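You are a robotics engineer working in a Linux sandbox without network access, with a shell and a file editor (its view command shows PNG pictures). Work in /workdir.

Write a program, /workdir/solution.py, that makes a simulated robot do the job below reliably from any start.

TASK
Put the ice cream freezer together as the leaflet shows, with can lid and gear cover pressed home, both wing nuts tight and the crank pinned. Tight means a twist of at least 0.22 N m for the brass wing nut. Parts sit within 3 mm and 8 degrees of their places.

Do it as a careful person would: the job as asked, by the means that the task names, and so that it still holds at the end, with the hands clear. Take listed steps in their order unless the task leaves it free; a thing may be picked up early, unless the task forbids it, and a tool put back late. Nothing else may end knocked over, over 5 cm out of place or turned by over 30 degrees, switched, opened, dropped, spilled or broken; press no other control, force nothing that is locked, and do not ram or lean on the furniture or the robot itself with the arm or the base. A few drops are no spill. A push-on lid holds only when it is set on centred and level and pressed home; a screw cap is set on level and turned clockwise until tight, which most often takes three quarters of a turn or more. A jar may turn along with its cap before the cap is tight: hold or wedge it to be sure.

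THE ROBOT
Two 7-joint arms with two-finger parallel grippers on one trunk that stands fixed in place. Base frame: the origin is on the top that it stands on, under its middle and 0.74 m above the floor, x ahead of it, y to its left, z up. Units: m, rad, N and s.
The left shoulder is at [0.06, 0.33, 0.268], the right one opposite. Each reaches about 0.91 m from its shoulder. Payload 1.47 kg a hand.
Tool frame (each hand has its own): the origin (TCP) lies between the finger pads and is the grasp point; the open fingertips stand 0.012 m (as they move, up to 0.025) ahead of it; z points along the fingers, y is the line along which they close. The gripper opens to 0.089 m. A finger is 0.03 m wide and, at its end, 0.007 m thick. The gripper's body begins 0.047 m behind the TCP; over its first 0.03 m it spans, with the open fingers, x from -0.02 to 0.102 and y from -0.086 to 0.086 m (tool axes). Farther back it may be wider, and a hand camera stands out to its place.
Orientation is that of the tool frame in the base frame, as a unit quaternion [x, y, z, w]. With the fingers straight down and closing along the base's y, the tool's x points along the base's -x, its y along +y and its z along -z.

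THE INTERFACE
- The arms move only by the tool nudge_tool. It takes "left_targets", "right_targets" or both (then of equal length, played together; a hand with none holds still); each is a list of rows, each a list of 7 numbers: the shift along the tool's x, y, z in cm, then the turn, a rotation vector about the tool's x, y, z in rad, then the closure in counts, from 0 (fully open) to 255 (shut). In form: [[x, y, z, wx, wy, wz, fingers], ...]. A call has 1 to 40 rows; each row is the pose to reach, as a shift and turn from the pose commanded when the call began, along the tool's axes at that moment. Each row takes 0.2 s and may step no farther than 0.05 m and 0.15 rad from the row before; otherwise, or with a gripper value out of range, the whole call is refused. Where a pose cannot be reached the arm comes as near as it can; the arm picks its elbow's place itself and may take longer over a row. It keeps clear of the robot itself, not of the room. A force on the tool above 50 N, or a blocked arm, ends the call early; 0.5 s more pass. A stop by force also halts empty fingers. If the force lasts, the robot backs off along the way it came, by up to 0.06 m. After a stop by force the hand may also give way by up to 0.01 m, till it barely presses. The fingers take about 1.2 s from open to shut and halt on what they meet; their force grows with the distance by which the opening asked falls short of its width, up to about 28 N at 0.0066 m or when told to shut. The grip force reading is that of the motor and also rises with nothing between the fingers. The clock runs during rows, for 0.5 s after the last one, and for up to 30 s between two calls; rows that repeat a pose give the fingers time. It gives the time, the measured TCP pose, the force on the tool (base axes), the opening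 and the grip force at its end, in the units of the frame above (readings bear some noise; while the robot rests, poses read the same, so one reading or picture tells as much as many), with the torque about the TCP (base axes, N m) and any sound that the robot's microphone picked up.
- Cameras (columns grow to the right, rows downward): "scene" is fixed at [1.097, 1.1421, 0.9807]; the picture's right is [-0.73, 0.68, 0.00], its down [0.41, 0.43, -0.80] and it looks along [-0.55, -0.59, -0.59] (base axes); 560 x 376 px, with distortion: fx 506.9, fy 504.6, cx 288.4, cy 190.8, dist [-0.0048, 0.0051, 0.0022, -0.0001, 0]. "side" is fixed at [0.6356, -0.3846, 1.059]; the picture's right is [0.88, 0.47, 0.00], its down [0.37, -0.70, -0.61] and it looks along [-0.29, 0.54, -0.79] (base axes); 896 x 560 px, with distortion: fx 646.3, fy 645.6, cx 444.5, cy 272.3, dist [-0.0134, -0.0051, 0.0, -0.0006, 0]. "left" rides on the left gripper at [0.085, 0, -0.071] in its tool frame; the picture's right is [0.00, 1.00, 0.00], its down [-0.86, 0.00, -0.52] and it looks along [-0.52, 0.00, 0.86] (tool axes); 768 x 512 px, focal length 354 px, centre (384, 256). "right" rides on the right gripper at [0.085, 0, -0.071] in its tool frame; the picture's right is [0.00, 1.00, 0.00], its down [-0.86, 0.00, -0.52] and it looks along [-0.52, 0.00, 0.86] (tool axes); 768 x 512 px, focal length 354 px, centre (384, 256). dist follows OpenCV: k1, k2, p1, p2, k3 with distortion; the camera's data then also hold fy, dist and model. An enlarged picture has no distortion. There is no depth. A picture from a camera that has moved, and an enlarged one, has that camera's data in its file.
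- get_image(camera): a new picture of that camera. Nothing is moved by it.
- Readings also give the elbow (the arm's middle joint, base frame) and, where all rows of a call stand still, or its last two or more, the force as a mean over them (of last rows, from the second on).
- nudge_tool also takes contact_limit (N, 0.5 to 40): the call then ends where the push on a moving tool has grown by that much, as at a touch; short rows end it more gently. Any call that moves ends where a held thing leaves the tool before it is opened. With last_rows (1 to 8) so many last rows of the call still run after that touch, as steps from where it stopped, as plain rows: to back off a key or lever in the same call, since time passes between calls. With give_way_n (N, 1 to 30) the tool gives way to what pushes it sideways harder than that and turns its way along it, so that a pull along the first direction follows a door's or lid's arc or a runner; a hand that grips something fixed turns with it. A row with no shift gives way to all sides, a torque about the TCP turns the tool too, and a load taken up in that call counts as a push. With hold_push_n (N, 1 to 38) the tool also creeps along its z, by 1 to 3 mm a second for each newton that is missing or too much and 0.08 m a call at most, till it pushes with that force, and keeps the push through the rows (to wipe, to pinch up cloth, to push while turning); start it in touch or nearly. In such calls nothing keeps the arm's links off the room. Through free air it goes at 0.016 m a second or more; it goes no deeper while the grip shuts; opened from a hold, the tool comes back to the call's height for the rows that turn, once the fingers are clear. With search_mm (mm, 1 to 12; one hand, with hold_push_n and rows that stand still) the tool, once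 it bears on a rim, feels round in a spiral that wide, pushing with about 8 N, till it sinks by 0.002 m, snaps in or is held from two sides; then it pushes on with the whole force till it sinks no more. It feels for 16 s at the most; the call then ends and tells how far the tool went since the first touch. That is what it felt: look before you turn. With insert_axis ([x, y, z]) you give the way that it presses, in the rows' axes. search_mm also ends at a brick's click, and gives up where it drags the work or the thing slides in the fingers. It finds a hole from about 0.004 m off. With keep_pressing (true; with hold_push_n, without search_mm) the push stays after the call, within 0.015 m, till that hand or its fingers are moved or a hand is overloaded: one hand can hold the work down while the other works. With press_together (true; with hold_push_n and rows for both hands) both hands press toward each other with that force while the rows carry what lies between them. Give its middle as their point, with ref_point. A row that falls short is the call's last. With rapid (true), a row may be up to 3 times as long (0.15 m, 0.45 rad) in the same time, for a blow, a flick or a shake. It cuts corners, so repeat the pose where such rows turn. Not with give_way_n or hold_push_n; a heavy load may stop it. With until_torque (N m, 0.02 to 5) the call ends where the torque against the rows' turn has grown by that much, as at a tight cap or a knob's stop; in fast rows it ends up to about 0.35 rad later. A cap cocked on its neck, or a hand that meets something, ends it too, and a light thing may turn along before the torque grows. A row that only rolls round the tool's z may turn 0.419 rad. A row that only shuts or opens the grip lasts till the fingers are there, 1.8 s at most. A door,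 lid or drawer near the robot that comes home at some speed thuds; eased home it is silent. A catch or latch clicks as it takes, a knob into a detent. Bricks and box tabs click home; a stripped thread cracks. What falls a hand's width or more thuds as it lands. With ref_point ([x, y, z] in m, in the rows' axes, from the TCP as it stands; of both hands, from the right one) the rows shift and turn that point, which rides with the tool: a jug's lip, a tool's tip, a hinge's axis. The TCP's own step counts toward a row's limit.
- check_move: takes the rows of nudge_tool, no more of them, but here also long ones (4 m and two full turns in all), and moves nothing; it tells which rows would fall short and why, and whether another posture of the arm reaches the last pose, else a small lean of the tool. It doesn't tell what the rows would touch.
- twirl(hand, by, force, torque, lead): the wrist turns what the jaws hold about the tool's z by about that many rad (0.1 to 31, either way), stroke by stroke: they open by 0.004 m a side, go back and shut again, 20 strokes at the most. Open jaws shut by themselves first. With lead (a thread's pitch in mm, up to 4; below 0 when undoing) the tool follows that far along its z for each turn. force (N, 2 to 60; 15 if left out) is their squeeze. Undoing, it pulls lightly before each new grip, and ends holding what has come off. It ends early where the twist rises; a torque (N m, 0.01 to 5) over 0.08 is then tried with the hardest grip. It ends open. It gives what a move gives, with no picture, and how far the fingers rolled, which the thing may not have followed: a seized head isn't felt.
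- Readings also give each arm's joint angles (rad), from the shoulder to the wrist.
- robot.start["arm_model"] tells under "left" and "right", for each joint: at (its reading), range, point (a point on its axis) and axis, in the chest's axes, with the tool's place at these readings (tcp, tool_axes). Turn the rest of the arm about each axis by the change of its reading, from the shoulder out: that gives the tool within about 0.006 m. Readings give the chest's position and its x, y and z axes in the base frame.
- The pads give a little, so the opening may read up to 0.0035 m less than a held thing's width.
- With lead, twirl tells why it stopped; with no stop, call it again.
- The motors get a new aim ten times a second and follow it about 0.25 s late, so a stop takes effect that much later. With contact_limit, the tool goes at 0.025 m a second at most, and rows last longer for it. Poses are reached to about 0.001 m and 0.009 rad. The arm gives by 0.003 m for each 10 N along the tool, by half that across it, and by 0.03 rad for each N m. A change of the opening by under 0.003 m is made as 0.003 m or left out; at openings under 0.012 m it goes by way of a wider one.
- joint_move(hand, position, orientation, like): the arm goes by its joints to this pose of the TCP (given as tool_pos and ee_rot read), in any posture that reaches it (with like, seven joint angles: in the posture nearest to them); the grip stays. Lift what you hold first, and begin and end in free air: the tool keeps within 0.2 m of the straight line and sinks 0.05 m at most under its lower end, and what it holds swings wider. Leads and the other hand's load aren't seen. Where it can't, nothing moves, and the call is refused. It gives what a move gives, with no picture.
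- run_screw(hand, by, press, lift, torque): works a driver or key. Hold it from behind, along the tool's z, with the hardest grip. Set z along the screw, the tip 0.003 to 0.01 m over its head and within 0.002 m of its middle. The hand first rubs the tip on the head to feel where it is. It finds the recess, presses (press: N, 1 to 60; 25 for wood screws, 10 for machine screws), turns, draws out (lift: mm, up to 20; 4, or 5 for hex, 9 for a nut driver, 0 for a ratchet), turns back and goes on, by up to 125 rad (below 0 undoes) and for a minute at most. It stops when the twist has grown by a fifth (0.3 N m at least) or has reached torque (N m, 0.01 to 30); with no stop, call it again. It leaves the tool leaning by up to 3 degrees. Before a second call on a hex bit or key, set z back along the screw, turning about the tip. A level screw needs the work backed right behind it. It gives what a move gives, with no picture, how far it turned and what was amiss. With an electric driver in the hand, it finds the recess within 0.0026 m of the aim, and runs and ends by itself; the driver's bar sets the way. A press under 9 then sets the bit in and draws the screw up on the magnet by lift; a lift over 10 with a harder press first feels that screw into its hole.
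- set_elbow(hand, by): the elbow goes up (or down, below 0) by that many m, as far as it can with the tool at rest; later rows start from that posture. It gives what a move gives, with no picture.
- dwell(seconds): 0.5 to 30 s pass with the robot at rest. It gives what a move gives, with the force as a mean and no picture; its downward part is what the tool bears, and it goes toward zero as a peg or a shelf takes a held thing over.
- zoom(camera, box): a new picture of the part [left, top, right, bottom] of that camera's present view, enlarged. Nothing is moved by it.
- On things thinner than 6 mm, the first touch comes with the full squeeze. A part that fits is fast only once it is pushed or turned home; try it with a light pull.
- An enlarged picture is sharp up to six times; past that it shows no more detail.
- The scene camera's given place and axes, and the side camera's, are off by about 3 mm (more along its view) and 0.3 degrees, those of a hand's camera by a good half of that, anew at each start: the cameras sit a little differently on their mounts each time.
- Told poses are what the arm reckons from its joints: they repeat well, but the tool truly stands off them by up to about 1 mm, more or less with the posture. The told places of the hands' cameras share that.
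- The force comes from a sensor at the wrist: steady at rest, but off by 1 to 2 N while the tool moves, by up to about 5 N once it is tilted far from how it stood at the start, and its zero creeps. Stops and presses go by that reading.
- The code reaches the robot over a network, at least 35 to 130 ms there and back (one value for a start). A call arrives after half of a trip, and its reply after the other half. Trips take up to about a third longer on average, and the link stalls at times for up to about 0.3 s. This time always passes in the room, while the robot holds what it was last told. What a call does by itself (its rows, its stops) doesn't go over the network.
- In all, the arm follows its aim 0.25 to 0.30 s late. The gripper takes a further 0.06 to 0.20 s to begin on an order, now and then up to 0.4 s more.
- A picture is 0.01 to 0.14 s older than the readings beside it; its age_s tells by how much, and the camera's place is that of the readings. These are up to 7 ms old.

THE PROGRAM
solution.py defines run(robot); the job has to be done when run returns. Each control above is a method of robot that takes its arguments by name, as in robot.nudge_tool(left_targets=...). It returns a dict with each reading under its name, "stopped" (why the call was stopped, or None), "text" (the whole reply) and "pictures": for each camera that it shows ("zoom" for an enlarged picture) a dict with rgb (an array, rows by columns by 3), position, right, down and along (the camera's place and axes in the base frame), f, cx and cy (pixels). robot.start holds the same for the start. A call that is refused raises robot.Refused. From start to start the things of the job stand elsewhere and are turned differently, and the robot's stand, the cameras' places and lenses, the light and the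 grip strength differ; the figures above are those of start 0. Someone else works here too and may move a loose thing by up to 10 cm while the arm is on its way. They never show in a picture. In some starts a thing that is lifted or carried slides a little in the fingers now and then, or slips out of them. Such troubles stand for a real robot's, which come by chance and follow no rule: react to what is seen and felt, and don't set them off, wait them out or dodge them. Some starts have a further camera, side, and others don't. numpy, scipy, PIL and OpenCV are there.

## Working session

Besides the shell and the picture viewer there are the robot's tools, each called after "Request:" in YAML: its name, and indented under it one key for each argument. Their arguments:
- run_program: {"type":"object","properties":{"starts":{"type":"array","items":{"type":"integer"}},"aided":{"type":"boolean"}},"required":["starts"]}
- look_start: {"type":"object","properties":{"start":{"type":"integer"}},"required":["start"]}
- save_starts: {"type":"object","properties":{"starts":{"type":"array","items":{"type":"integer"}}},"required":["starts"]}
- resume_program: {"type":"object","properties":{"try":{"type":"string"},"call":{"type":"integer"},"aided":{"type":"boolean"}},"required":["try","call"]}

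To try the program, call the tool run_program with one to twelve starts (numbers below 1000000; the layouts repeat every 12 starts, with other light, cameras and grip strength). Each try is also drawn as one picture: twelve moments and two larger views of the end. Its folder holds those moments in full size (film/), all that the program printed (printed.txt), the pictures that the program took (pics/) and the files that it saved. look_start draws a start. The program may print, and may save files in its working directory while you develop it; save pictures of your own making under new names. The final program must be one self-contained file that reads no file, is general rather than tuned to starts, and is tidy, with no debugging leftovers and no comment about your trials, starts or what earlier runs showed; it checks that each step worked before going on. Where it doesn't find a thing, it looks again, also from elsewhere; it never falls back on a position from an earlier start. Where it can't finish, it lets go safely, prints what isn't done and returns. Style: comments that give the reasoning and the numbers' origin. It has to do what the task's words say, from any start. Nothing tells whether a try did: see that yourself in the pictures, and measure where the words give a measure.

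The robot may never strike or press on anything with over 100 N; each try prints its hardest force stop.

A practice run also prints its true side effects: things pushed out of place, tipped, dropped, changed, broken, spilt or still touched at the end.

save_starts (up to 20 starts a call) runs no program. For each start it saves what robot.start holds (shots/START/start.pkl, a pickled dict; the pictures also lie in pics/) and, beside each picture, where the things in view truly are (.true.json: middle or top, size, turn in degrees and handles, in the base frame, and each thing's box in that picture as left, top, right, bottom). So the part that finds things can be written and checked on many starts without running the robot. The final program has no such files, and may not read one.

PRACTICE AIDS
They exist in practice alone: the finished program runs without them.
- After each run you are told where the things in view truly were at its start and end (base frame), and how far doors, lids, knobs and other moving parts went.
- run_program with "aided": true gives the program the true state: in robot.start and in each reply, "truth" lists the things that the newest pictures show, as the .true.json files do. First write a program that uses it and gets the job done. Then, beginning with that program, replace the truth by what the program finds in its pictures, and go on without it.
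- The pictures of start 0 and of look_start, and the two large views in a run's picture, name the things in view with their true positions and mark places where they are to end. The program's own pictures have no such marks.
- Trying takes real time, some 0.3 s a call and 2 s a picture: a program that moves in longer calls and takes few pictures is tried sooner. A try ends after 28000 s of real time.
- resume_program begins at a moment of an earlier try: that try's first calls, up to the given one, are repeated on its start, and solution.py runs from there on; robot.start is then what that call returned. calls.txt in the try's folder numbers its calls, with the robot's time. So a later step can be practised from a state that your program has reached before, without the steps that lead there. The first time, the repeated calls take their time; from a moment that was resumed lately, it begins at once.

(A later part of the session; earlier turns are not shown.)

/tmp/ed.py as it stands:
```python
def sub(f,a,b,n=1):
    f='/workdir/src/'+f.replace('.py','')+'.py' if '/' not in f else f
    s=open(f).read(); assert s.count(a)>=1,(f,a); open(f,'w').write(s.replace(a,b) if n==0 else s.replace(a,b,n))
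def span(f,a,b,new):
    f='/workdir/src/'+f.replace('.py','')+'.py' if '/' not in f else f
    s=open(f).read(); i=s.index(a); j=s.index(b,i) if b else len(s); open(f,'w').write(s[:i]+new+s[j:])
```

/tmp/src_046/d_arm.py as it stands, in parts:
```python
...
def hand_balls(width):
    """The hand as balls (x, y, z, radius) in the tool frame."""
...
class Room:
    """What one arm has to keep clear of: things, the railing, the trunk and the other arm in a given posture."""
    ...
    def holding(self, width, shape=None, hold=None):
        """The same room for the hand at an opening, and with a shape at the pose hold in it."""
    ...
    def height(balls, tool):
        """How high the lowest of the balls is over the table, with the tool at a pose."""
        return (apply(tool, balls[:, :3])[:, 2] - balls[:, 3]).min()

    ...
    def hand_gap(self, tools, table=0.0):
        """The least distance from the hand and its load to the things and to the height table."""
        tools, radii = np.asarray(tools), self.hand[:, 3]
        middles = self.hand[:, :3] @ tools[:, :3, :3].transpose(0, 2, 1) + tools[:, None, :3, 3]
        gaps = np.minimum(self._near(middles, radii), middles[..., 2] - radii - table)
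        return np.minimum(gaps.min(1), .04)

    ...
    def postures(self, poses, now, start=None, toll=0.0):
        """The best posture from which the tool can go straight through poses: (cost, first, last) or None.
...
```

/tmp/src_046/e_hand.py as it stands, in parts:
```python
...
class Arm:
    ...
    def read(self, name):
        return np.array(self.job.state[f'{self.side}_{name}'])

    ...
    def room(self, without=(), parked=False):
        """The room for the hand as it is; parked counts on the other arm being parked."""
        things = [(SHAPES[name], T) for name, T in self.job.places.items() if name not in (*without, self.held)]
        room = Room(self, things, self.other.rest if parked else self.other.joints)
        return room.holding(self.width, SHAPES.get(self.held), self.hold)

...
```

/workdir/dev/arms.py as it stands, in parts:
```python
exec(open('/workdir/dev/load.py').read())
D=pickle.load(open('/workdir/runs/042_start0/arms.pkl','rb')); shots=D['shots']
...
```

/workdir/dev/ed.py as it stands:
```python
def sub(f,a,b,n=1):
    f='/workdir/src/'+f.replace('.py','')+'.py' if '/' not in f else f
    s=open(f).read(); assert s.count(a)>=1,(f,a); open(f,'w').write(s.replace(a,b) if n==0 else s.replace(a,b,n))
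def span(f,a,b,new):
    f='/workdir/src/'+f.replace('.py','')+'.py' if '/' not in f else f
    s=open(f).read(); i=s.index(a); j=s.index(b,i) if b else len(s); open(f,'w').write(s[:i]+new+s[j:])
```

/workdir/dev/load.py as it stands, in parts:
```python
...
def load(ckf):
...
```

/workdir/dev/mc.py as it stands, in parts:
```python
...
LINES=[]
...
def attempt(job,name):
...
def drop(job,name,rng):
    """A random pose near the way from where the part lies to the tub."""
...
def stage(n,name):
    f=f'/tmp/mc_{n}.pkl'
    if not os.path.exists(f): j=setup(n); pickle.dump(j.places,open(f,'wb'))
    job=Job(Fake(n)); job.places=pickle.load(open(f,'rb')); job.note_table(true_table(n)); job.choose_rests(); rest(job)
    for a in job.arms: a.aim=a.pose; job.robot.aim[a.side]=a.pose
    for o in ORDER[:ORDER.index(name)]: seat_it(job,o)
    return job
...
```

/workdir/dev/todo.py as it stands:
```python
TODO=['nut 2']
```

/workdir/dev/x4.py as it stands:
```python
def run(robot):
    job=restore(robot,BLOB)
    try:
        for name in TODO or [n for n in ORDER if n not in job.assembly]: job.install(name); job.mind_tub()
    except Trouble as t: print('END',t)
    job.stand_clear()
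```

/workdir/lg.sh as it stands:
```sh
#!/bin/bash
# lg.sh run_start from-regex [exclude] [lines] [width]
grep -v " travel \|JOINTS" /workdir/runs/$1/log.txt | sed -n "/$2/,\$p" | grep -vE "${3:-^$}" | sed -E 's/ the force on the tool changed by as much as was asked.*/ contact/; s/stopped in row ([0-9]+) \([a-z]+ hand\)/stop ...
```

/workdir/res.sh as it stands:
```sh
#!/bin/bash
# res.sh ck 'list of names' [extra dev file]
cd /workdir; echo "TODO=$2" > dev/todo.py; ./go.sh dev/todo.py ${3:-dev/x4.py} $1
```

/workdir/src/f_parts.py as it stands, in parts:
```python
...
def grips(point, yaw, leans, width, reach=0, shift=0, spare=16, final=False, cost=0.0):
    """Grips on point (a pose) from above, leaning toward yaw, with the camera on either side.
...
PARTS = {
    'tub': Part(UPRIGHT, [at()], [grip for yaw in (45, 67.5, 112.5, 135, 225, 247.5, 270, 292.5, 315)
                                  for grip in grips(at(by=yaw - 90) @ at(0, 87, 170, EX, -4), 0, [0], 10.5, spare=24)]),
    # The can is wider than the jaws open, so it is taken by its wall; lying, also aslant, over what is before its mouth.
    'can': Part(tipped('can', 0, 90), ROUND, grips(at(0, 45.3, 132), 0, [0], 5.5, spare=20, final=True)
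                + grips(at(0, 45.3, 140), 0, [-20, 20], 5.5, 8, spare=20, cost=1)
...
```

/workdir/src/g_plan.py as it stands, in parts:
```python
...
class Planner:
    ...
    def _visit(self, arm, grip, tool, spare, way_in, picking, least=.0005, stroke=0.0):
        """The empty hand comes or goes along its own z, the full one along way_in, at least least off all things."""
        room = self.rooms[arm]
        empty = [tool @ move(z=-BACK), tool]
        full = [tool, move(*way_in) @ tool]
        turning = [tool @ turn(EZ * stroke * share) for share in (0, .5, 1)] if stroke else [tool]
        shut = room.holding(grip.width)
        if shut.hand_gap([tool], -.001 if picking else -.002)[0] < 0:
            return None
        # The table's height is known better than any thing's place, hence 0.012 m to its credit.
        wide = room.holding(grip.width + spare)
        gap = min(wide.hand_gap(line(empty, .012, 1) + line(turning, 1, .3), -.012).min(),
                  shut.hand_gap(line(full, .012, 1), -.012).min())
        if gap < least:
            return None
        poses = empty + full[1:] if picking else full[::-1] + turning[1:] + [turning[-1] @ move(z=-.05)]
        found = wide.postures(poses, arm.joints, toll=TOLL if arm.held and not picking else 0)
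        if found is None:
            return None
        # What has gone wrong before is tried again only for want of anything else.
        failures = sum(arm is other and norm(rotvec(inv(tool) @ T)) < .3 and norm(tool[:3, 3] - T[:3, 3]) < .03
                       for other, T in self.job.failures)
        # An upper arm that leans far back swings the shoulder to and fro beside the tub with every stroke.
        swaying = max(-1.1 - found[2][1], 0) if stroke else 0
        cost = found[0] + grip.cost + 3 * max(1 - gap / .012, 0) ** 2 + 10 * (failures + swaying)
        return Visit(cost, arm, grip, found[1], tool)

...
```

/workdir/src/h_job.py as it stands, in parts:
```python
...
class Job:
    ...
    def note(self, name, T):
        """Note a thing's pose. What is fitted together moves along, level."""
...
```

```bash
cd /workdir && cat /tmp/o1.txt | tail -3; cat > /tmp/sh2.py <<'E'
exec(open('/workdir/dev/load.py').read())
def shaky(job,name,rng):
    P=PARTS[name]; keep=P.rests; P.rests=list(P.shaky) or keep[1:]
    try: return drop(job,name,rng)
    finally: P.rests=keep
_ci=Job.close_in
def ci(s,name,visit):
    try: return _ci(s,name,visit)
    except Trouble as t:
        arm=visit.arm; room=arm.room([name]); tool=visit.tool
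        say('TROUBLE',t,PARTS[name].grips.index(visit.grip),'gap',room.hand_gap([tool],-.002),'w',arm.width,'post',bool(room.postures([arm.pose,tool],arm.joints,arm.joints)), 'h',Room.height(hand_balls(arm.width),tool),Room.height(hand_balls(visit.grip.width),tool))
        raise
Job.close_in=ci
name='pin'
for seed in (0,4):
    job=stage(seed%12,name); T,k=shaky(job,name,np.random.default_rng([seed,7])); job.note(name,T)
    say(attempt(job,name)); say('\n'.join(l for l in LINES if l.startswith(('PLAN','PRINT'))))
E
timeout 300 python3 /tmp/sh2.py; cat src/d_arm.py
```

```text
3 crank ok tub170 foot379 l0 2s 
4 crank ok tub228 foot331 l26 l13 l1 46s 
5 crank ok tub201 foot298 l0 2s 
TROUBLE the pin lies otherwise than was thought 8 gap [-0.001] w 0.028200000000000003 post True h -0.002785185687947341 -0.00039518962938075
(True, "l13 l8 l12 l8 27s {'pin lies otherwise than was thought': 1}")
PLAN pin cost 20.6 left grip 13 stop [252. 608.   4.] 7.8s
PLAN pin cost 9.6 left grip 8 stop False 2.3s
PRINT the pin lies otherwise than was thought; trying again
PLAN pin cost 13.2 left grip 12 stop [217. 628.   4.] 11.1s
PLAN pin cost 9.0 left grip 8 stop False 2.5s
TROUBLE the pin lies otherwise than was thought 11 gap [-0.002] w 0.028200000000000003 post True h -0.00362993811390373 -0.0005608687210567104
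TROUBLE the pin lies otherwise than was thought 12 gap [-0.002] w 0.028200000000000003 post True h -0.00362993811390373 -0.0005608687210567104
(True, "l13 l11 l12 l12 l8 35s {'pin lies otherwise than was thought': 2}")
PLAN pin cost 20.7 left grip 13 stop [327. 502.   4.] 9.4s
PLAN pin cost 9.3 left grip 11 stop [327. 502.   4.] 5.7s
PRINT the pin lies otherwise than was thought; trying again
PLAN pin cost 11.1 left grip 12 stop [327. 502.   4.] 5.7s
PRINT the pin lies otherwise than was thought; trying again
PLAN pin cost 10.8 left grip 12 stop [327. 502.   4.] 6.0s
PLAN pin cost 7.5 left grip 8 stop False 2.7s


# ---------------------------------------------------------------------------
# The robot's own body
# ---------------------------------------------------------------------------

OPEN = 0.0888                       # the fingers' widest opening
SHOULDER_GAP = .004                 # how near the shoulder may come to a thing: what their places may be off by
# The hand camera's pose in the tool frame, as the robot's description gives it.
MOUNT = move(.085, 0, -.071) @ turn(-EY * 31.13 * DEG) @ turn(EZ * 90 * DEG)

# The links as chains of balls, sized from pictures of the arm: link, first and
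# last middle, radius (mm) and count. They hold for the right arm with all joints
# at zero, from the middle of its foot; the left arm is its mirror image.
LINKS = [(0, (0, 0, 25), (0, 0, 25), 68, 1), (0, (0, 0, 70), (0, 0, 220), 49, 6),
         (1, (0, 0, 267), (0, 30, 267), 52, 2),
         (2, (0, 75, 264), (0, 75, 360), 49, 4), (2, (0, 97, 262), (0, 97, 360), 47, 4),
         (2, (0, 45, 380), (0, 0, 385), 50, 2), (2, (0, 0, 430), (0, 0, 430), 46, 1),
         (3, (0, 0, 470), (25, 30, 550), 47, 3), (3, (52, 30, 560), (52, 30, 560), 47, 1),
         (4, (52, -62, 560), (-25, -62, 635), 50, 4), (4, (-25, -25, 650), (-25, 0, 660), 47, 2),
         (4, (-25, 0, 700), (-25, 0, 740), 46, 2),
         (5, (-25, -8, 770), (-25, -52, 840), 40, 4), (5, (-25, -52, 872), (-25, -50, 903), 38, 2),
         (6, (-25, -15, 903), (-25, 15, 903), 42, 2), (6, (-63, 0, 900), (-101, 0, 898), 44, 2),
         (6, (-101, 0, 940), (-70, 0, 935), 42, 2)]

# The trunk: a mast that leans back from a plate on a round foot (x, y, z, radius).
TRUNK = np.array([(0, 0, 15, 52), *((x, 0, 80, 42) for x in (-90, -45, 0, 45)),
                  *((-25 - .233 * h, 0, 100 + h, 28) for h in range(30, 900, 35))]) * MM


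def fingertip(width):
    """How far the fingertips stand ahead of the TCP: they swing on links 0.055 m long."""
    return math.sqrt(.055 ** 2 - (width / 2 - .0089) ** 2) - .030


def hand_balls(width):
    """The hand as balls (x, y, z, radius) in the tool frame."""
    half, tip = width / 2 / MM, fingertip(width) / MM
    side = [(x, half + 3.5, tip - z, 3.5) for x in (-12.5, -4, 4, 12.5) for z in (3.5, 11, 19, 27, 35)]
    side += [(0, half + 6, tip - z, 7.5) for z in (19, 29, 39)]
    side += [(0, half + 11, tip - 48, 10), (0, half + 22, tip - 59, 11), (0, 44 + .76 * half, -44 - .55 * half, 10)]
    side += [(x, y, -55, 10) for x in (-15, 15) for y in (14, 43)]
    side += [(0, 28, -74, 28), (0, 22, -105, 33), (0, 16, -135, 39), (-52, 13, -88, 8), (-52, 13, -110, 8)]
    middle = [(94, 0, -80, 21), (70, 0, -98, 11), (50, 0, -112, 11), (0, 0, -170, 42)]
    return np.array(side + [(x, -y, z, r) for x, y, z, r in side] + middle) * MM


@functools.cache
def hand_shape(width):
    """What of the hand may hide things from its camera, a little oversized."""
    half, tip = width / 2 / MM, fingertip(width) / MM
    side = [box(-16, 16, half - .5, half + 8.5, tip - 42, tip), box(-10, 10, half, half + 14, tip - 45, tip - 11),
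            put(prism([(half, tip - 36), (half + 17, tip - 38), (58 + .76 * half, -40 - .55 * half), (8, -60)],
                      -16, 16)[..., [2, 0, 1]])]
    return Shape(*(('hand', put(faces, by=a)) for faces in side for a in (0, 180)),
                 ('hand', box(-27, 27, -55, 55, -100, -44)))


class FingerLines:
    """The four straight pieces of each open finger's outline, for checking the camera's mount."""

    def __init__(self):
        lines = np.array([((-14.05, 44.4, -26), (-14.05, 44.4, 6)), ((-12, 44.4, 10.05), (12, 44.4, 10.05)),
                          ((15, 47, 10.3), (15, 50.5, 10.3)), ((15, 52.15, -6), (15, 52.15, 8))]) * MM
        self.ends = np.concatenate([lines, lines * (1, -1, 1)])
        self.sides = np.tile([EX, -EX], (len(self.ends), 1, 1))
        self.sharp = np.ones(len(self.ends), bool)
        self.faces = np.zeros((0, 3, 3))
        self.middle, self.radius = MOUNT[:3, 3], 0


class Chain:
    """One arm's kinematics, for many postures at once."""

    def __init__(self, start, side):
        model = start['arm_model'][side]
        chest = move(*start['chest position'])
        chest[:3, :3] = np.array(start['chest axes']).T
        points, axes = apply(chest, model['point']), unit(np.array(model['axis']) @ chest[:3, :3].T)
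        tool = move(*apply(chest, model['tcp']))
        tool[:3, :3] = Rotation.from_matrix(chest[:3, :3] @ np.array(model['tool_axes']).T).as_matrix()
        for i, angle in enumerate(model['at']):         # turn every joint back to zero
            back = displaced(np.eye(4), np.r_[0, 0, 0, -angle * axes[i]], points[i])
            points[i + 1:], axes[i + 1:] = apply(back, points[i + 1:]), axes[i + 1:] @ back[:3, :3].T
            tool = back @ tool
        self.points, self.axes, self.tool = points, axes, tool
        self.low, self.high = np.array(model['range']).T
        self.cross = np.cross(np.eye(3), axes[:, None])
        self.mirror = np.sign(axes[0, 2])
        self.foot = points[0] * (1, 1, 0)
        balls = [(k, np.add(a, share * np.subtract(b, a)) * (1, self.mirror, 1) * MM + self.foot, r * MM)
                 for k, a, b, r, n in LINKS for share in np.linspace(0, 1, n)]
        self.link, self.middles, self.radii = (np.array(x) for x in zip(*balls))

    def frames(self, Q):
        """How each of the eight links is moved from the zero posture."""
        step = np.tile(np.eye(4), (len(Q), 7, 1, 1))
        step[..., :3, :3] += (np.sin(Q)[..., None, None] * self.cross
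                              + (1 - np.cos(Q))[..., None, None] * (self.cross @ self.cross))
        step[..., :3, 3] = self.points - (step[..., :3, :3] @ self.points[..., None])[..., 0]
        out = np.tile(np.eye(4), (len(Q), 8, 1, 1))
        for i in range(7):
            out[:, i + 1] = out[:, i] @ step[:, i]
        return out

    def pose(self, q):
        return self.frames(q[None])[0, 7] @ self.tool

    def balls(self, Q):
        """The middles of the links' balls, and the tool's poses."""
        F = self.frames(Q)
        links = F[:, self.link]
        return np.einsum('nkij,kj->nki', links[..., :3, :3], self.middles) + links[..., :3, 3], F[:, 7] @ self.tool

    def paths(self, a, Q):
        """Points on the TCP's paths while the joints turn evenly from the posture a to each of Q."""
        ways = np.linspace(a, Q, 9)
        return (self.frames(ways.reshape(-1, 7))[:, 7] @ self.tool)[:, :3, 3].reshape(*ways.shape[:-1], 3)

    def mileage(self, a, Q):
        """The lengths of these paths. A rad of the joint that turns most counts as 0.1 m more."""
        return norm(np.diff(self.paths(a, Q), axis=0)).sum(0) + .1 * np.abs(Q - a).max(-1)

    def solve(self, T, Q, rounds):
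        """Postures near Q that reach T, by the least joint motion as the robot does it, and which ones do."""
        for k in range(rounds + 1):
            F = self.frames(Q)
            tool = F[:, 7] @ self.tool
            spin = Rotation.from_matrix(T[:3, :3] @ tool[:, :3, :3].transpose(0, 2, 1)).as_rotvec()
            miss = np.c_[T[:3, 3] - tool[:, :3, 3], .2 * spin]
            size = norm(miss)
            if k == rounds or size.max() < 5e-5:
                return Q, size < 3e-4
            axes = np.einsum('nkij,kj->nki', F[:, :7, :3, :3], self.axes)
            points = np.einsum('nkij,kj->nki', F[:, :7, :3, :3], self.points) + F[:, :7, :3, 3]
            J = np.concatenate([np.cross(axes, tool[:, None, :3, 3] - points), .2 * axes], 2)
            damping = (1e-5 + .002 * size + .05 * size ** 2)[:, None, None] * np.eye(6)
            step = (J @ np.linalg.solve(J.transpose(0, 2, 1) @ J + damping, miss[..., None]))[..., 0]
            step *= np.minimum(1, .5 / (np.abs(step).max(1, keepdims=True) + 1e-9))
            Q = np.clip(Q + step, self.low + .06, self.high - .06)

    def seeds(self, T):
        """Elbow-up postures that point roughly at T, with the shoulder and wrist turned in several ways."""
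        toward = self.mirror * heading(T[:3, 3] - .2 * T[:3, 2] - self.foot)
        Q = np.array([(toward + swing, lean, -twist * swing, 1.8, roll, bend, 0)
                      for swing in (-1.5, -1.1, -.7, -.35, 0, .35, .7, 1.1, 1.5)
                      for lean, twist, roll, bend in ((-.25, .8, 0, 1.5), (.5, 1.3, 0, 1.5), (-.25, .8, 1.3, 1.3),
                                                      (-.25, .8, -1.3, 1.3), (-.25, .8, 0, 0))])
        Q = np.clip(Q, self.low + .1, self.high - .1)
        have = (self.frames(Q)[:, 7] @ self.tool)[:, :3, :3].transpose(0, 2, 1) @ T[:3, :3]
        roll = np.arctan2(have[:, 1, 0] - have[:, 0, 1], have[:, 0, 0] + have[:, 1, 1])
        Q[:, 6] = roll * np.sign(self.axes[6] @ self.tool[:3, 2])
        other = Q[np.abs(Q[:, 6]) > 2.2]
        other[:, 6] -= 2 * math.pi * np.sign(other[:, 6])
        return np.clip(np.concatenate([Q, other]), self.low + .1, self.high - .1)


class Room:
    """What one arm has to keep clear of: things, the railing, the trunk and the other arm in a given posture."""

    def __init__(self, arm, things, other_joints):
        self.chain, self.walls, self.table = arm.chain, arm.job.walls, arm.job.table
        self.load = None                    # the middle of what the hand holds
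        self.tree = cKDTree(np.concatenate([apply(T, shape.cloud()[0]) for shape, T in things] + [[-9 * EZ]]),
                            balanced_tree=False)
        other = arm.other.chain
        middles, tool = other.balls(other_joints[None])
        far = hand_balls(OPEN)
        far = far[far[:, 3] > .007]
        self.bodies = np.r_[TRUNK, np.c_[middles[0], other.radii], np.c_[apply(tool[0], far[:, :3]), far[:, 3] + .015]]
        self.hand = far
        # The shoulder's bulge cannot dodge a thing, so the first joint cannot pass the angles at which it meets one.
        angles, bulge = np.arange(self.chain.low[0], self.chain.high[0], .04), self.chain.link == 2
        middles = self.chain.balls(np.outer(angles, np.eye(7)[0]))[0][:, bulge]
        self.barred = angles[self._near(middles, self.chain.radii[bulge]).min(1) < SHOULDER_GAP]

    def holding(self, width, shape=None, hold=None):
        """The same room for the hand at an opening, and with a shape at the pose hold in it."""
        room = copy.copy(self)
        room.hand, room.load = hand_balls(width), None
        if shape is not None:
            points, room.load = shape.cloud()[0], apply(hold, shape.middle)
            points = points[np.unique(np.round(points / (shape.radius / 7)), axis=0, return_index=True)[1]]
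            room.hand = np.r_[room.hand, np.c_[apply(hold, points), np.zeros(len(points))]]
        return room

    @staticmethod
    def height(balls, tool):
        """How high the lowest of the balls is over the table, with the tool at a pose."""
        return (apply(tool, balls[:, :3])[:, 2] - balls[:, 3]).min()

    def _near(self, middles, radii):
        return self.tree.query(middles, distance_upper_bound=radii.max() + .04)[0] - radii

    def hand_gap(self, tools, table=0.0):
        """The least distance from the hand and its load to the things and to the height table."""
        tools, radii = np.asarray(tools), self.hand[:, 3]
        middles = self.hand[:, :3] @ tools[:, :3, :3].transpose(0, 2, 1) + tools[:, None, :3, 3]
        gaps = np.minimum(self._near(middles, radii), middles[..., 2] - radii - table)
        return np.minimum(gaps.min(1), .04)

    def inset(self, tools):
        """How far the load is inside the table's edges."""
        if self.load is None:
            return np.ones(len(tools))
        return inside(self.table, tools[:, :3, :3] @ self.load + tools[:, :3, 3]).min(1)

    def arm_gap(self, Q, margin=0.0):
        """The least spare distance of the links from everything, and of the hand from the robot, less a margin."""
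        chain = self.chain
        middles, tools = chain.balls(Q)
        link, radii = chain.link, chain.radii
        hand = self.hand[:, :3] @ tools[:, :3, :3].transpose(0, 2, 1) + tools[:, None, :3, 3]

        def apart(a, ra, b, rb):
            square = (a ** 2).sum(-1)[..., None] + (b ** 2).sum(-1)[..., None, :] - 2 * a @ np.swapaxes(b, -1, -2)
            return (np.sqrt(np.maximum(square, 0)) - ra[:, None] - rb).min((1, 2))

        moving, outer, inner = link >= 2, link >= 5, link <= 2
        # The shoulder link's shape is known best, so it needs the least allowance, and no margin.
        allowance = np.where(link[moving] == 2, SHOULDER_GAP - margin, .012)
        gaps = [(self._near(middles[:, moving], radii[moving]) - allowance).min(1),
                (middles[:, outer, 2] - radii[outer]).min(1) - .02,
                apart(middles[:, moving], radii[moving], self.bodies[:, :3], self.bodies[:, 3]) - .025,
                apart(hand, self.hand[:, 3], self.bodies[:, :3], self.bodies[:, 3]) - .028,
                apart(middles[:, outer], radii[outer], middles[:, inner], radii[inner]) - .015,
                apart(hand, self.hand[:, 3], middles[:, link <= 4], (radii + .013 * ~moving)[link <= 4]) - .012]
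        # The railing round the table is 0.39 m high, and its posts are higher.
        beyond = np.concatenate([middles[:, moving], hand], 1)
        size = np.r_[radii[moving], self.hand[:, 3]]
        for normal, offset in self.walls:
            gaps.append((beyond @ normal - offset - size + np.clip(beyond[..., 2] - size - .41, 0, .06)).min(1))
        # Within 0.2 m of its back stand boxes and the like, up to 0.26 m high; the elbow stays above them.
        elbow, (normal, offset) = (link == 3) | (link == 4), self.walls[0]
        clear = np.maximum(middles[:, elbow] @ normal - offset - .2, middles[:, elbow, 2] - .26)
        gaps.append((clear - radii[elbow]).min(1))
        return np.minimum(np.min(gaps, 0) - margin, .04)

    def postures(self, poses, now, start=None, toll=0.0):
        """The best posture from which the tool can go straight through poses: (cost, first, last) or None.

        Given start, it has to be that one. toll is the cost of each m that the tool goes from the posture now.
        """
        chain = self.chain
        # Stretched out, the arm holds the point 0.25 m behind the TCP 0.72 m from its shoulder.
        if any(norm(apply(T, -.25 * EZ) - chain.points[1]) > .72 for T in poses):
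            return None
        Q = np.r_[chain.seeds(poses[0]), now[None]] if start is None else start[None]
        Q, good = chain.solve(poses[0], Q, 25)
        if (np.abs(now[0] - self.barred) > .04).all():
            good &= ((Q[:, :1] - self.barred) * (now[0] - self.barred) > 0).all(1)
        Q = Q[good]
        Q = Q[np.unique(np.round(Q / .12).astype(int), axis=0, return_index=True)[1]]
        first, cost = Q, np.zeros(len(Q))
        least = 0 if start is None else min(self.arm_gap(start[None])[0] - .002, 0)
        for T in poses[:1] + line(poses, .05, .4):
            if not len(Q):
                return None
            before = Q
            Q, good = chain.solve(T, Q, 6)
            gap = self.arm_gap(Q)
            spare = np.minimum(Q - chain.low, chain.high - Q).min(1)
            good &= (gap > least) & (spare > .09) & (Q[:, 3] > .3) & (np.abs(Q - before).max(1) < .6)
            # Dear are a tight fit, a joint near its end, and an elbow that is stretched, folded or far to the side.
            here = (3 * np.clip(1 - gap / .03, 0, 1) ** 2 + 4 * np.clip(1 - spare / .45, 0, 1) ** 2
                    + 4 * np.clip(.8 - Q[:, 3], 0, 1) + 15 * np.clip(Q[:, 3] - 2.7, 0, 1)
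                    + 2 * np.abs(np.sin(Q[:, 1]) * Q[:, 2]) + .15 * np.abs(Q[:, 4]))
            Q, first, cost = Q[good], first[good], np.maximum(cost, here)[good]
        if not len(Q):
            return None
        # With the upper arm upright the robot cannot tell the first joint's share from the third's.
        cost = cost + .25 * np.abs(first - now).max(1) + .15 * np.abs(first - now).sum(1) + (np.abs(first[:, 1]) < .05)
        cost += toll and toll * chain.mileage(now, first)
        k = cost.argmin()
        return cost[k], first[k], Q[k]

    def route(self, a, b, shunned=(), inset=.09):
        """Postures from a to b with free straight ways between them (two growing trees), or None.

        If it can be done, a load stays that far inside the table's edges, where it could be picked up again.
        """
        chain, rng = self.chain, np.random.default_rng(len(shunned))
        ends, shunned = np.array([a, b]), np.reshape(shunned, (-1, 7))
        tool_ends = chain.balls(ends)[1]
        arm_ends, hand_ends, load_ends = self.arm_gap(ends, .004), self.hand_gap(tool_ends), self.inset(tool_ends)

        def free(p, q):
            """The share of the way from p to q that is free."""
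            share = np.linspace(0, 1, int(np.abs(q - p) @ (.7, .7, .5, .5, .3, .3, .2) / .02) + 2)
            Q = p + share[:, None] * (q - p)
            # Close to its ends a way need not be freer than they are.
            off, tools = norm(Q[:, None] - ends), chain.balls(Q)[1]
            bad = ((self.arm_gap(Q, .004) < np.minimum(0, (arm_ends - .001 + .02 * off).min(1)))
                   | (self.hand_gap(tools) < np.minimum(.025, (hand_ends - .002 + .04 * off).min(1)))
                   | (self.inset(tools) < np.minimum(inset, (load_ends - .015 + .01 * off).min(1)))
                   | (norm(Q[:, None] - shunned).min(1, initial=9) < np.minimum(.4, off.min(1) / 2)))
            return share[max(bad.argmax() - 2, 0)] if bad.any() else 1

        if free(a, b) == 1:
            return [a, b]
        trees = [[[a]], [[b]]]
        for tree, tool in zip(trees, tool_ends):
            # Going straight up first is most often the way out; a load may also have to leave the table's edge.
            inward = [] if self.load is None else [self.table[inside(self.table, tool[:3, 3]).argmin(), :3]]
            for step in [.06 * EZ] + [.04 * (normal + rise * EZ) for normal in inward for rise in (1.2, .3)]:
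                branch = tree[0]
                for _ in range(4):
                    Q, good = chain.solve(move(*step) @ chain.pose(branch[-1]), branch[-1][None], 10)
                    if not good[0] or free(branch[-1], Q[0]) < 1:
                        break
                    branch = branch + [Q[0]]
                    tree.append(branch)

        def grow(tree, goal):
            branch = min(tree, key=lambda way: norm(way[-1] - goal))
            share = free(branch[-1], goal)
            if share > 0:
                tree.append(branch + [branch[-1] + share * (goal - branch[-1])])
            return share

        pairs = sorted(((p, q) for p in trees[0] for q in trees[1]), key=lambda pair: len(pair[0]) + len(pair[1]))
        way = next((p + q[::-1] for p, q in pairs if free(p[-1], q[-1]) == 1), None)
        for k in range(0 if way else 500):
            goal = trees[0][rng.integers(len(trees[0]))][-1], trees[1][rng.integers(len(trees[1]))][-1]
            goal = goal[0] + rng.random(7) * (goal[1] - goal[0]) + rng.normal(size=7) * (.15 + k / 800)
            goal = np.clip(goal, chain.low + .1, chain.high - .1)
            if grow(trees[k % 2], goal) > 0 and grow(trees[1 - k % 2], trees[k % 2][-1][-1]) == 1:
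                way = trees[0][-1] + trees[1][-1][-2::-1]
                break
        if way is None:
            return self.route(a, b, shunned, -1) if self.load is not None and inset > 0 else None
        short = [0]
        while short[-1] < len(way) - 1:
            short.append(next(k for k in range(len(way) - 1, short[-1], -1)
                              if k == short[-1] + 1 or free(way[short[-1]], way[k]) == 1))
        way = [way[k] for k in short]
        # With a load the corners are drawn in, so that it goes no higher and farther than need be.
        for share in () if self.load is None else (.6, .4, .25):
            for k in range(1, len(way) - 1):
                before, corner, after = way[k - 1:k + 2]
                legs = norm(corner - before), norm(after - corner)
                corner = corner + share * (np.average([after, before], 0, legs) - corner)
                if free(before, corner) == 1 and free(corner, after) == 1:
                    way[k] = corner
        return way
```

```bash
cd /workdir && cat > /tmp/e6.py <<'E'
exec(open('/workdir/dev/ed.py').read())
sub('g_plan','''        shut = room.holding(grip.width)
        if shut.hand_gap([tool], -.001 if picking else -.002)[0] < 0:
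            return None
''','''        shut, wide = room.holding(grip.width), room.holding(grip.width + spare)
        if shut.hand_gap([tool], -.001 if picking else -.002)[0] < 0 or (picking and room.height(wide.hand, tool) < -.002):
            return None
''')
sub('g_plan','''        wide = room.holding(grip.width + spare)
        gap = min(''','''        gap = min(''')
E
python3 /tmp/e6.py && ./go.sh && timeout 300 python3 /tmp/sh2.py; ls runs/046_start103 | grep ck_ | tr '\n' ' '; ./lg.sh 046_start103 "INSTALL crank" "fit#" 40 150; ./lg.sh 046_start105 "INSTALL pin" "" 24 150; cat go.sh
```

```text
(True, 'l13 l11 l8 21s ')
PLAN pin cost 20.6 left grip 13 stop [252. 608.   4.] 8.5s
PLAN pin cost 12.2 left grip 11 stop [225. 635.   4.] 5.3s
PLAN pin cost 10.7 left grip 8 stop False 2.7s
(True, 'l13 l11 l7 26s ')
PLAN pin cost 20.7 left grip 13 stop [327. 502.   4.] 10.5s
PLAN pin cost 10.6 left grip 11 stop [327. 502.   4.] 6.6s
PLAN pin cost 7.3 left grip 7 stop False 2.8s
ck_0041_can.pkl ck_0074_dasher.pkl ck_0088_dasher.pkl ck_0112_dasher.pkl ck_0164_lid.pkl ck_0207_frame.pkl ck_0243_nut1.pkl ck_0267_nut1.pkl ck_0424_nut2.pkl ck_0455_nut2.pkl ck_0590_gear.pkl ck_0632_cover.pkl ck_0666_crank.pkl ck_0696_crank.pkl ck_0719_crank.pkl ck_0772_crank.pkl ck_0815_crank.pkl ck_survey.pkl #### INSTALL crank
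PLAN crank cost 11.6 left grip 13 stop [281. 757. 10.] 2.6s
667 t=1159.7 jaws l [273.4 222.1 324.4] F [0.4 1. 0.6] Mz -0.03 w=39.3 
672 t=1166.8 close_in l [360.2 540.4 66.1] F [0.1 0.6 0.6] Mz -0.05 w=39.3 
675 t=1170.9 close_in l [361.3 526.8 33.1] F [0.5 1. 0.6] Mz -0.06 w=39.3 cl6 
676 t=1172.8 jaws l [361.5 526.8 32.9] F [0.5 0.7 0.8] Mz -0.07 w=23.7 
677 t=1174.4 lift l [361.5 527.5 73.3] F [0.4 0.5 -0.5] Mz -0.06 w=23.7 
690 t=1199.6 lay l [256.2 673.5 62.8] F [0.5 0.5 -0.1] Mz 0.06 w=23.7 cl8 
691 t=1202.4 lay l [255.5 673.4 55.9] F [0.6 1.1 0.] Mz 0.13 w=23.7 cl3 stop10: contact
692 t=1203.7 jaws l [255.6 673.3 55.8] F [0.4 0.7 1.] Mz 0.08 w=39.5 
693 t=1205.2 release l [271.6 663.7 64.6] F [0.2 0.8 0.4] Mz 0.08 w=39.5 
694 t=1206.2 release l [310.3 638.5 84.3] F [0.3 0.5 0.3] Mz 0.07 w=39.5 
PLAN crank cost 5.7 left grip 0 stop False 0.2s
697 t=1208.7 jaws l [309.9 638.8 84.2] F [0.5 0.8 0.5] Mz 0.1 w=39.5 
702 t=1214.8 close_in l [293. 776.9 64.4] F [0.3 0.9 0.7] Mz -0.01 w=39.5 
705 t=1218.5 close_in l [286.9 767. 31.8] F [0.2 0.9 0.6] Mz -0.02 w=39.5 cl6 
706 t=1220.0 jaws l [286.6 766.9 31.8] F [0.4 0.5 0.9] Mz -0.03 w=23.9 
707 t=1221.5 lift l [286.3 766.7 71.6] F [0.7 0.8 -0.1] Mz -0.05 w=23.9 
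PRINT the crank is not where it was; trying again
719 t=1240.8 recover l [236.1 443.9 256.] F [0.5 1. 0.8] Mz -0.12 w=0.0 cl15 
721 t=1246.1 jaws l [228.5 324.7 441.1] F [0.3 0.9 0.7] Mz -0.03 w=88.9 
 detect crank 2 (0,) [] 0.5s
 detect crank 2 (0.19,) [] 0.4s
 detect crank 3 (0,) [] 0.5s
 detect crank 3 (0.19,) [] 0.4s
 detect crank 3 (0,) [] 0.5s
 detect crank 3 (0.19,) [] 0.4s
 detect crank 3 (0,) [] 0.5s
 detect crank 3 (0.19,) [] 0.4s
746 t=1281.2 jaws r [241.7 372.5 311.3] F [0.4 0.4 -0.4] Mz 0.01 w=88.4 
 detect crank 3 (0,) [] 0.4s
 detect crank 3 (0.19,) [] 0.4s
 detect crank 3 (0,) [] 0.4s
 detect crank 3 (0.19,) [] 0.4s
 detect crank 3 (0,) [] 0.5s
 detect crank 3 (0.19,) [] 0.4s
 detect crank 13 {'doubt': 0.7} [] 2.4s
PRINT the crank is not to be seen; trying again
 detect crank 2 (0,) [] 0.4s
 detect crank 2 (0.19,) [] 0.4s
#### INSTALL pin
PLAN pin cost 3.8 left grip 0 stop False 5.1s
1315 t=2446.2 jaws l [597.2 303.4 288.4] F [-1.2 1.6 -0.4] Mz 0.16 w=29.6 
 fit#399 locate pin n=1 q=[0.] d= [7.47 5.65 -0.07] r= [-0. 0.02 0.]
 fit#400 locate pin n=1 q=[0.] d= [6.41 3.54 -0.92] r= [-6.72 3.35 -0.]
PRINT the pin is not where it was; trying again
1320 t=2453.2 jaws l [644.6 420. 273.] F [-0.8 0.8 -0.7] Mz -0.12 w=88.4 
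 detect pin 2 (0,) [array([725., 472., 20.])] 0.3s
 detect pin 2 [] 1.3s
 fit#401 examine pin n=2 q=[0.29 0.12] d= [9.31 9.37 -0.17] r= [-0.17 0.19 -0.]
 fit#402 examine pin n=2 q=[0.15 0.33] d= [8.13 0.96 -2.85] r= [-4.41 20.76 -0.]
 detect pin 3 (0,) [array([726., 472., 20.])] 0.4s
 detect pin 2 [] 1.2s
 fit#403 examine pin n=2 q=[0.27 0.13] d= [8.82 9.25 -0.16] r= [-0.08 0.16 -0.]
 fit#404 examine pin n=2 q=[0.17 0.28] d= [7.83 1.09 -2.07] r= [-4.39 22. -0.]
 detect pin 3 (0,) [] 0.5s
 detect pin 3 (0,) [] 0.5s
1357 t=2493.1 jaws r [361.5 -182.5 446.5] F [-0.1 -1.6 0.9] Mz 0.08 w=88.4 
 detect pin 13 {'doubt': 0.7} [] 1.4s
PRINT the pin is not to be seen; trying again
 detect pin 2 (0,) [array([725., 470., 20.])] 0.3s
 detect pin 2 [] 1.3s
 fit#405 examine pin n=2 q=[0.35 0.06] d= [9.57 10.53 -0.1] r= [-0.14 0.15 -0.]
 fit#406 examine pin n=2 q=[0.15 0.41] d= [8.43 1.58 -3.91] r= [-7.28 18.06 0.]
#!/bin/bash
# go.sh dev/x.py [ck]
cd /workdir; python3 build.py dev/layouts.py dev/common.py dev/trace.py "$@" && python3 -m py_compile solution.py
```

```bash
cd /workdir && ./res.sh runs/046_start105/ck_1318_pin.pkl "[]"
```

```text
resume at call 1318
```

Request:
resume_program:
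  try: "046_start105"
  call: 1318

```text
start 105: the program ran to its end; ended at 2687 s after 153 calls; force stops 0; side effects: none; picture: runs/047_start105/film.png
truly, at the start (base frame, m): ice cream tub middle [0.467, 0.173, 0.11], turned 48.0 degrees; cream can middle [0.238, 0.233, 0.078], turned 130.0 degrees; ice cream dasher middle [0.339, -0.077, 0.032], turned -132.0 degrees; gear frame middle [0.585, 0.352, 0.016], turned 45.0 degrees; bevel gear middle [0.76, 0.518, 0.013], turned 117.0 degrees; freezer crank middle [0.688, 0.286, 0.013], turned 49.0 degrees; crank pin middle [0.67, 0.446, 0.02], turned 57.0 degrees; cream can lid middle [0.219, 0.045, 0.014], turned 127.0 degrees; brass wing nut middle [0.529, 0.006, 0.009], turned -175.0 degrees; brass wing nut middle [0.473, -0.067, 0.009], turned 118.0 degrees; gear cover middle [0.634, 0.589, 0.018], turned 0.0 degrees; leaflet middle [0.363, 0.657, 0.133], turned 45.0 degrees
truly, at the end (base frame, m): ice cream tub middle [0.475, 0.175, 0.11], turned 46.0 degrees; cream can middle [0.475, 0.174, 0.102], turned 23.0 degrees; ice cream dasher middle [0.475, 0.174, 0.131], turned 87.0 degrees; gear frame middle [0.511, 0.213, 0.216], turned 46.0 degrees; bevel gear middle [0.476, 0.174, 0.223], turned 168.0 degrees; freezer crank middle [0.57, 0.274, 0.18], turned 46.0 degrees; crank pin middle [0.562, 0.265, 0.225], turned -1.0 degrees; cream can lid middle [0.475, 0.174, 0.184], turned 167.0 degrees; brass wing nut middle [0.398, 0.247, 0.222], turned -153.0 degrees; brass wing nut middle [0.551, 0.1, 0.222], turned 62.0 degrees; gear cover middle [0.474, 0.174, 0.244], turned -46.0 degrees; leaflet middle [0.363, 0.657, 0.133], turned 45.0 degrees
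the fingers miss the pin; trying again
the pin is not where it was; trying again
the pin is not where it was; trying again
```

```bash
cd /workdir && ./lg.sh 047_start105 "INSTALL pin" "" 100 150
```

```text
#### INSTALL pin
1320 t=2453.1 jaws l [644.3 419.6 272.7] F [-0.6 1.1 -0.3] Mz -0.13 w=88.4 
 detect pin 2 (0,) [array([732., 471., 20.]), array([723., 469., 20.])] 0.3s
 detect pin 2 [array([735., 472., 20.])] 1.4s
 fit#1 examine pin n=2 q=[0.76 0.61] d= [2.9 0.5 0.25] r= [-0.24 -0.04 0.48]
 fit#2 examine pin n=2 q=[0.77 0.65] d= [0. -0. 0.19] r= [-0.13 0. 0.55]
PLAN pin cost 18.7 left grip 13 stop [630. 423. 4.] 7.1s
1330 t=2473.1 jaws l [734. 484.3 113.8] F [-1.3 1.2 -0.5] Mz -0.05 w=21.5 
 fit#3 locate pin n=1 q=[0.8] d= [0.37 0. 0.5] r= [0.12 -0.3 -0.16]
1334 t=2477.8 close_in l [710.8 513.5 62.8] F [-1. 2.1 0.3] Mz -0.07 w=21.5 
 fit#4 locate pin n=1 q=[0.8] d= [-0.22 0.77 0.82] r= [-0.15 0.06 0.01]
1337 t=2481.4 close_in l [723. 492.9 37.3] F [-1.4 1.8 -0.2] Mz -0.02 w=21.5 cl6 
1338 t=2482.8 jaws l [723.1 493. 37.5] F [-1.2 1.8 -0.1] Mz -0.03 w=4.9 
1339 t=2484.4 lift l [722.3 492.8 77.8] F [-1.2 1.5 -0.4] Mz -0.03 w=4.9 
 fit#5 rate pin n=1 q=[0.72] d= [-0.25 -0.04 -0.15] r= [-0.22 0.06 -0.06]
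 fit#6 rate pin n=1 q=[0.73] d= [-0.41 -0.04 -0.3] r= [-0.22 -0.51 -0.07]
 fit#7 rate pin n=1 q=[0.82] d= [-0.04 0.06 0.01] r= [0.13 -0.08 -0.19]
 fit#8 rate pin n=1 q=[0.78] d= [-0.28 0.05 0.15] r= [0.13 -0.85 -0.21]
1348 t=2497.1 lay l [717.8 486.9 32.8] F [-1.1 1.8 -0.4] Mz -0.09 w=4.9 cl8 
1349 t=2500.0 lay l [718.6 487.8 26.] F [-0.5 1.7 0.5] Mz -0.08 w=5.2 cl3 stop9: contact
1350 t=2501.2 jaws l [718.4 487.3 26.4] F [-0.3 0.9 2.1] Mz -0.08 w=21.2 
1351 t=2502.8 release l [707. 499.7 37.6] F [-1.1 1.6 -0.5] Mz -0.08 w=20.9 
1352 t=2503.8 release l [681.1 531.3 66.1] F [-1.1 1.4 -0.5] Mz -0.07 w=20.9 
 fit#9 locate pin n=1 q=[0.19] d= [14.69 1.71 0.95] r= [-0.05 -0.01 0.55]
 fit#10 locate pin n=1 q=[0.44] d= [9.99 4.26 9.58] r= [-4.2 3.54 2.72]
PLAN pin cost 9.5 left grip 8 stop False 2.2s
1355 t=2508.4 jaws l [681.7 531.1 67.1] F [-1.2 1.6 -0.2] Mz -0.07 w=28.1 
 fit#11 locate pin n=1 q=[0.24] d= [13.4 -10.02 -0.07] r= [0.01 0.01 -4.47]
 fit#12 locate pin n=1 q=[0.49] d= [13.62 -10.12 -2.44] r= [-7.25 1.07 -6.09]
1362 t=2517.4 close_in l [754.8 416.2 63.9] F [-0.6 0.3 -1.1] Mz -0.09 w=28.1 
 fit#13 locate pin n=1 q=[0.44] d= [0.5 1.9 0.] r= [-0.04 0. -0.29]
 fit#14 locate pin n=1 q=[0.43] d= [0.42 1.16 0.15] r= [-5.92 1.84 -0.55]
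1365 t=2521.3 close_in l [756.9 446. 40.4] F [-0.9 0.6 -0.6] Mz -0.12 w=28.1 cl6 
1366 t=2522.7 jaws l [757. 446. 40.2] F [-0.9 0.6 -0.6] Mz -0.12 w=0.0 
1367 t=2524.1 jaws l [757. 446. 40.2] F [-0.9 0.5 -0.6] Mz -0.13 w=28.1 
PRINT the fingers miss the pin; trying again
1368 t=2526.8 recover l [754.2 409.5 74.7] F [-0.8 0.8 -0.9] Mz -0.12 w=28.1 cl15 
PLAN pin cost 16.9 left grip 8 stop False 9.6s
1369 t=2537.2 jaws l [754.2 410. 74.7] F [-0.9 0.9 -0.8] Mz -0.13 w=28.1 
 fit#15 locate pin n=1 q=[0.33] d= [-0.27 -0.75 -0.06] r= [-0.05 0.01 -0.49]
 fit#16 locate pin n=1 q=[0.37] d= [0.27 0.22 -1.22] r= [2.31 -2.6 -0.24]
PRINT the pin is not where it was; trying again
1374 t=2543.2 jaws l [734.3 444.1 273.2] F [-0.9 0.8 -0.8] Mz -0.13 w=88.7 
 detect pin 2 (0,) [array([759., 471., 6.])] 0.3s
 detect pin 2 [array([760., 472., 6.])] 1.5s
 fit#17 examine pin n=2 q=[0.47 0.75] d= [0.75 0.23 0.5] r= [0.04 0.02 7.43]
 fit#18 examine pin n=2 q=[0.45 0.74] d= [-0.01 -0. 0.5] r= [-0.01 0.01 -0.]
PLAN pin cost 27.7 left grip 8 stop False 9.1s
1384 t=2565.2 jaws l [761.7 482.2 100.3] F [-1.2 1.4 -0.2] Mz -0.04 w=28.1 
 fit#19 locate pin n=1 q=[0.59] d= [-0.72 -0.21 0.14] r= [-0.03 -0. 0.4]
 fit#20 locate pin n=1 q=[0.6] d= [-0.65 -0.03 -0.85] r= [-1.46 -3.77 0.96]
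1388 t=2570.8 close_in l [755.6 426. 55.8] F [-0.9 0.8 -0.9] Mz -0.12 w=28.1 
 fit#21 locate pin n=1 q=[0.65] d= [0.21 0.06 0.13] r= [-0.22 0.02 -1.25]
1391 t=2574.5 close_in l [757.4 449.5 30.3] F [-1. 1.1 -0.6] Mz -0.14 w=28.1 cl6 
1392 t=2575.9 jaws l [757.3 449.3 30.1] F [-1.1 1. -0.6] Mz -0.15 w=11.9 
1393 t=2577.5 lift l [757. 449.1 70.7] F [-0.9 0.7 -0.9] Mz -0.12 w=11.9 
 fit#22 rate pin n=1 q=[0.8] d= [0.76 0.04 0.1] r= [0.06 0.12 -0.]
 fit#23 rate pin n=1 q=[0.85] d= [0.52 0.13 4.93] r= [0.18 0.28 0.12]
PRINT the pin is not where it was; trying again
1400 t=2587.8 jaws l [647.2 386. 272.8] F [-0.8 1. -0.7] Mz -0.1 w=88.7 
 detect pin 2 (0,) [array([632., 429., 6.])] 0.2s
 detect pin 2 [array([633., 430., 6.])] 1.0s
 fit#24 examine pin n=2 q=[0.42 0.59] d= [0.82 0.54 0.11] r= [0.12 0.03 9.37]
 fit#25 examine pin n=2 q=[0.52 0.65] d= [0.91 0.69 0.32] r= [3.86 -1.41 8.06]
 fit#26 examine pin n=2 q=[0.42 0.6] d= [-0.01 0.01 0.25] r= [-0.06 -0.01 -0.03]
PLAN pin cost 9.3 left grip 10 stop [623. 447. 4.] 11.6s
1410 t=2610.7 jaws l [641.5 423.5 99.5] F [-1.3 1.1 -0.9] Mz -0.07 w=28.4 
 fit#27 locate pin n=1 q=[0.66] d= [0.15 0.05 -0.15] r= [0.05 0.01 -0.64]
1414 t=2614.6 close_in l [634.8 422.7 61.8] F [-1. 1.2 -0.5] Mz -0.03 w=28.4 
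 fit#28 locate pin n=1 q=[0.68] d= [-0.03 0.26 -0.13] r= [0.04 0.01 0.25]
1417 t=2618.3 close_in l [635.5 420.7 26.8] F [-1.3 1.4 -0.6] Mz -0.03 w=28.4 cl6 
1418 t=2619.5 jaws l [635.1 420.7 26.6] F [-1.4 1.1 -0.4] Mz -0.03 w=12.5 
1419 t=2621.1 lift l [634.8 420.2 66.4] F [-1.2 1.3 -0.6] Mz -0.04 w=12.5 
 fit#29 rate pin n=1 q=[0.63] d= [0.13 0.21 -0.14] r= [0.1 -0. 1.02]
 fit#30 rate pin n=1 q=[0.57] d= [0.35 0.22 0.25] r= [0.15 2.66 0.89]
 fit#31 rate pin n=1 q=[0.58] d= [0.16 0.04 -0.05] r= [0.04 -0. 0.03]
 fit#32 rate pin n=1 q=[0.56] d= [0.32 -0. 0.31] r= [-0.02 2.45 -0.17]
1424 t=2625.8 lay l [637.5 421.7 32.8] F [-1. 1.4 -0.4] Mz -0.04 w=12.5 cl8 
1425 t=2628.2 lay l [637.9 421.5 26.6] F [-1.4 1.3 0.2] Mz -0.04 w=12.5 cl3 stop9: contact
1426 t=2629.4 jaws l [637.9 421.6 26.5] F [-1.2 1.3 -0.2] Mz -0.04 w=28.1 
1427 t=2630.8 release l [636.7 423.1 46.1] F [-1. 1.4 -0.6] Mz -0.04 w=28.1 
1428 t=2632.0 release l [635.1 426.4 97.1] F [-1.3 1.5 -0.3] Mz -0.04 w=28.1 
 fit#33 locate pin n=1 q=[0.68] d= [-0.57 -0.01 -0.09] r= [-0.01 -0.01 -0.52]
PLAN pin cost 7.7 left grip 8 stop False 1.8s
1431 t=2635.8 jaws l [635.1 426.4 96.9] F [-1.4 1.4 -0.5] Mz -0.03 w=28.1 
 fit#34 locate pin n=1 q=[0.65] d= [-0.02 -0.53 0.11] r= [-0.01 -0. 0.65]
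1435 t=2640.0 close_in l [655.2 389.1 56.2] F [-1.2 0.5 -0.4] Mz -0.1 w=28.1 
 fit#35 locate pin n=1 q=[0.62] d= [-0.22 0.08 0.37] r= [-0.14 -0.08 -0.32]
1438 t=2643.6 close_in l [643.2 410.7 30.9] F [-1.2 0.7 -0.3] Mz -0.09 w=28.1 cl6 
1439 t=2645.0 jaws l [643.2 410.8 30.8] F [-1. 0.4 -0.3] Mz -0.1 w=12.5 
1440 t=2646.4 lift l [643.1 410.7 71.6] F [-0.8 0.6 -0.6] Mz -0.07 w=12.5 
 fit#36 rate pin n=1 q=[0.74] d= [0.49 -0.22 -0.11] r= [-0.18 0.01 -1.69]
 fit#37 rate pin n=1 q=[0.72] d= [0.49 -0.21 -0.73] r= [-0.17 -0.04 -1.62]
 fit#38 rate pin n=1 q=[0.65] d= [0.1 0.01 -0.03] r= [-0.28 0.07 0.02]
 fit#39 rate pin n=1 q=[0.65] d= [0.05 0.01 -1.58] r= [-0.31 -3.99 -0.02]
1451 t=2660.6 sight l [538.9 241.1 288.1] F [-1.3 1.6 -0.6] Mz 0.15 w=12.5 
1454 t=2663.2 sight l [579.5 201.2 288.1] F [-1.4 1.4 -0.3] Mz 0.17 w=12.5 
1457 t=2666.1 sight l [578.9 281.7 287.5] F [-1.2 1.2 -0.3] Mz 0.13 w=12.5 
 fit#40 sight frame n=2 q=[0.77 0.65] d= [-0.83 -0.34 -0.35] r= [0.01 -0.11 -0.05]
 fit#41 sight frame n=2 q=[0.77 0.68] d= [-0.8 -0.31 -0.32] r= [0.01 -0.12 -0.05]
```

```bash
cd /workdir && ./res.sh runs/046_start103/ck_0719_crank.pkl "[]"
```

```text
resume at call 719
```

Request:
resume_program:
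  try: "046_start103"
  call: 719

```text
start 103: the program ran to its end; ended at 1449 s after 133 calls; force stops 0; side effects: none; picture: runs/048_start103/film.png
truly, at the start (base frame, m): ice cream tub middle [0.27, 0.251, 0.11], turned 90.0 degrees; cream can middle [0.165, 0.066, 0.078], turned 6.0 degrees; ice cream dasher middle [0.377, 0.034, 0.032], turned -77.0 degrees; gear frame middle [0.266, 0.451, 0.016], turned 91.0 degrees; bevel gear middle [0.175, 0.64, 0.013], turned 49.0 degrees; freezer crank middle [0.401, 0.502, 0.013], turned 87.0 degrees; crank pin middle [0.473, 0.339, 0.02], turned -175.0 degrees; cream can lid middle [0.234, -0.084, 0.014], turned 75.0 degrees; brass wing nut middle [0.447, 0.209, 0.009], turned 6.0 degrees; brass wing nut middle [0.427, 0.262, 0.009], turned 28.0 degrees; gear cover middle [0.295, 0.648, 0.018], turned 112.0 degrees; pin block middle [0.382, 0.57, 0.014], turned 90.0 degrees
truly, at the end (base frame, m): ice cream tub middle [0.274, 0.224, 0.11], turned 99.0 degrees; cream can middle [0.274, 0.221, 0.102], turned -44.0 degrees; ice cream dasher middle [0.275, 0.221, 0.131], turned 144.0 degrees; gear frame middle [0.265, 0.275, 0.216], turned 99.0 degrees; bevel gear middle [0.275, 0.222, 0.223], turned -43.0 degrees; freezer crank middle [0.251, 0.358, 0.18], turned 99.0 degrees; crank pin middle [0.254, 0.347, 0.225], turned -161.0 degrees; cream can lid middle [0.274, 0.221, 0.184], turned 109.0 degrees; brass wing nut middle [0.169, 0.206, 0.222], turned -111.0 degrees; brass wing nut middle [0.378, 0.239, 0.222], turned 171.0 degrees; gear cover middle [0.274, 0.222, 0.244], turned 32.0 degrees; leaflet middle [-0.011, 0.695, 0.133], turned 83.0 degrees; pin block middle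 [0.382, 0.57, 0.014], turned 90.0 degrees
the pin does not go home; trying again
the pin does not go home; trying again
```

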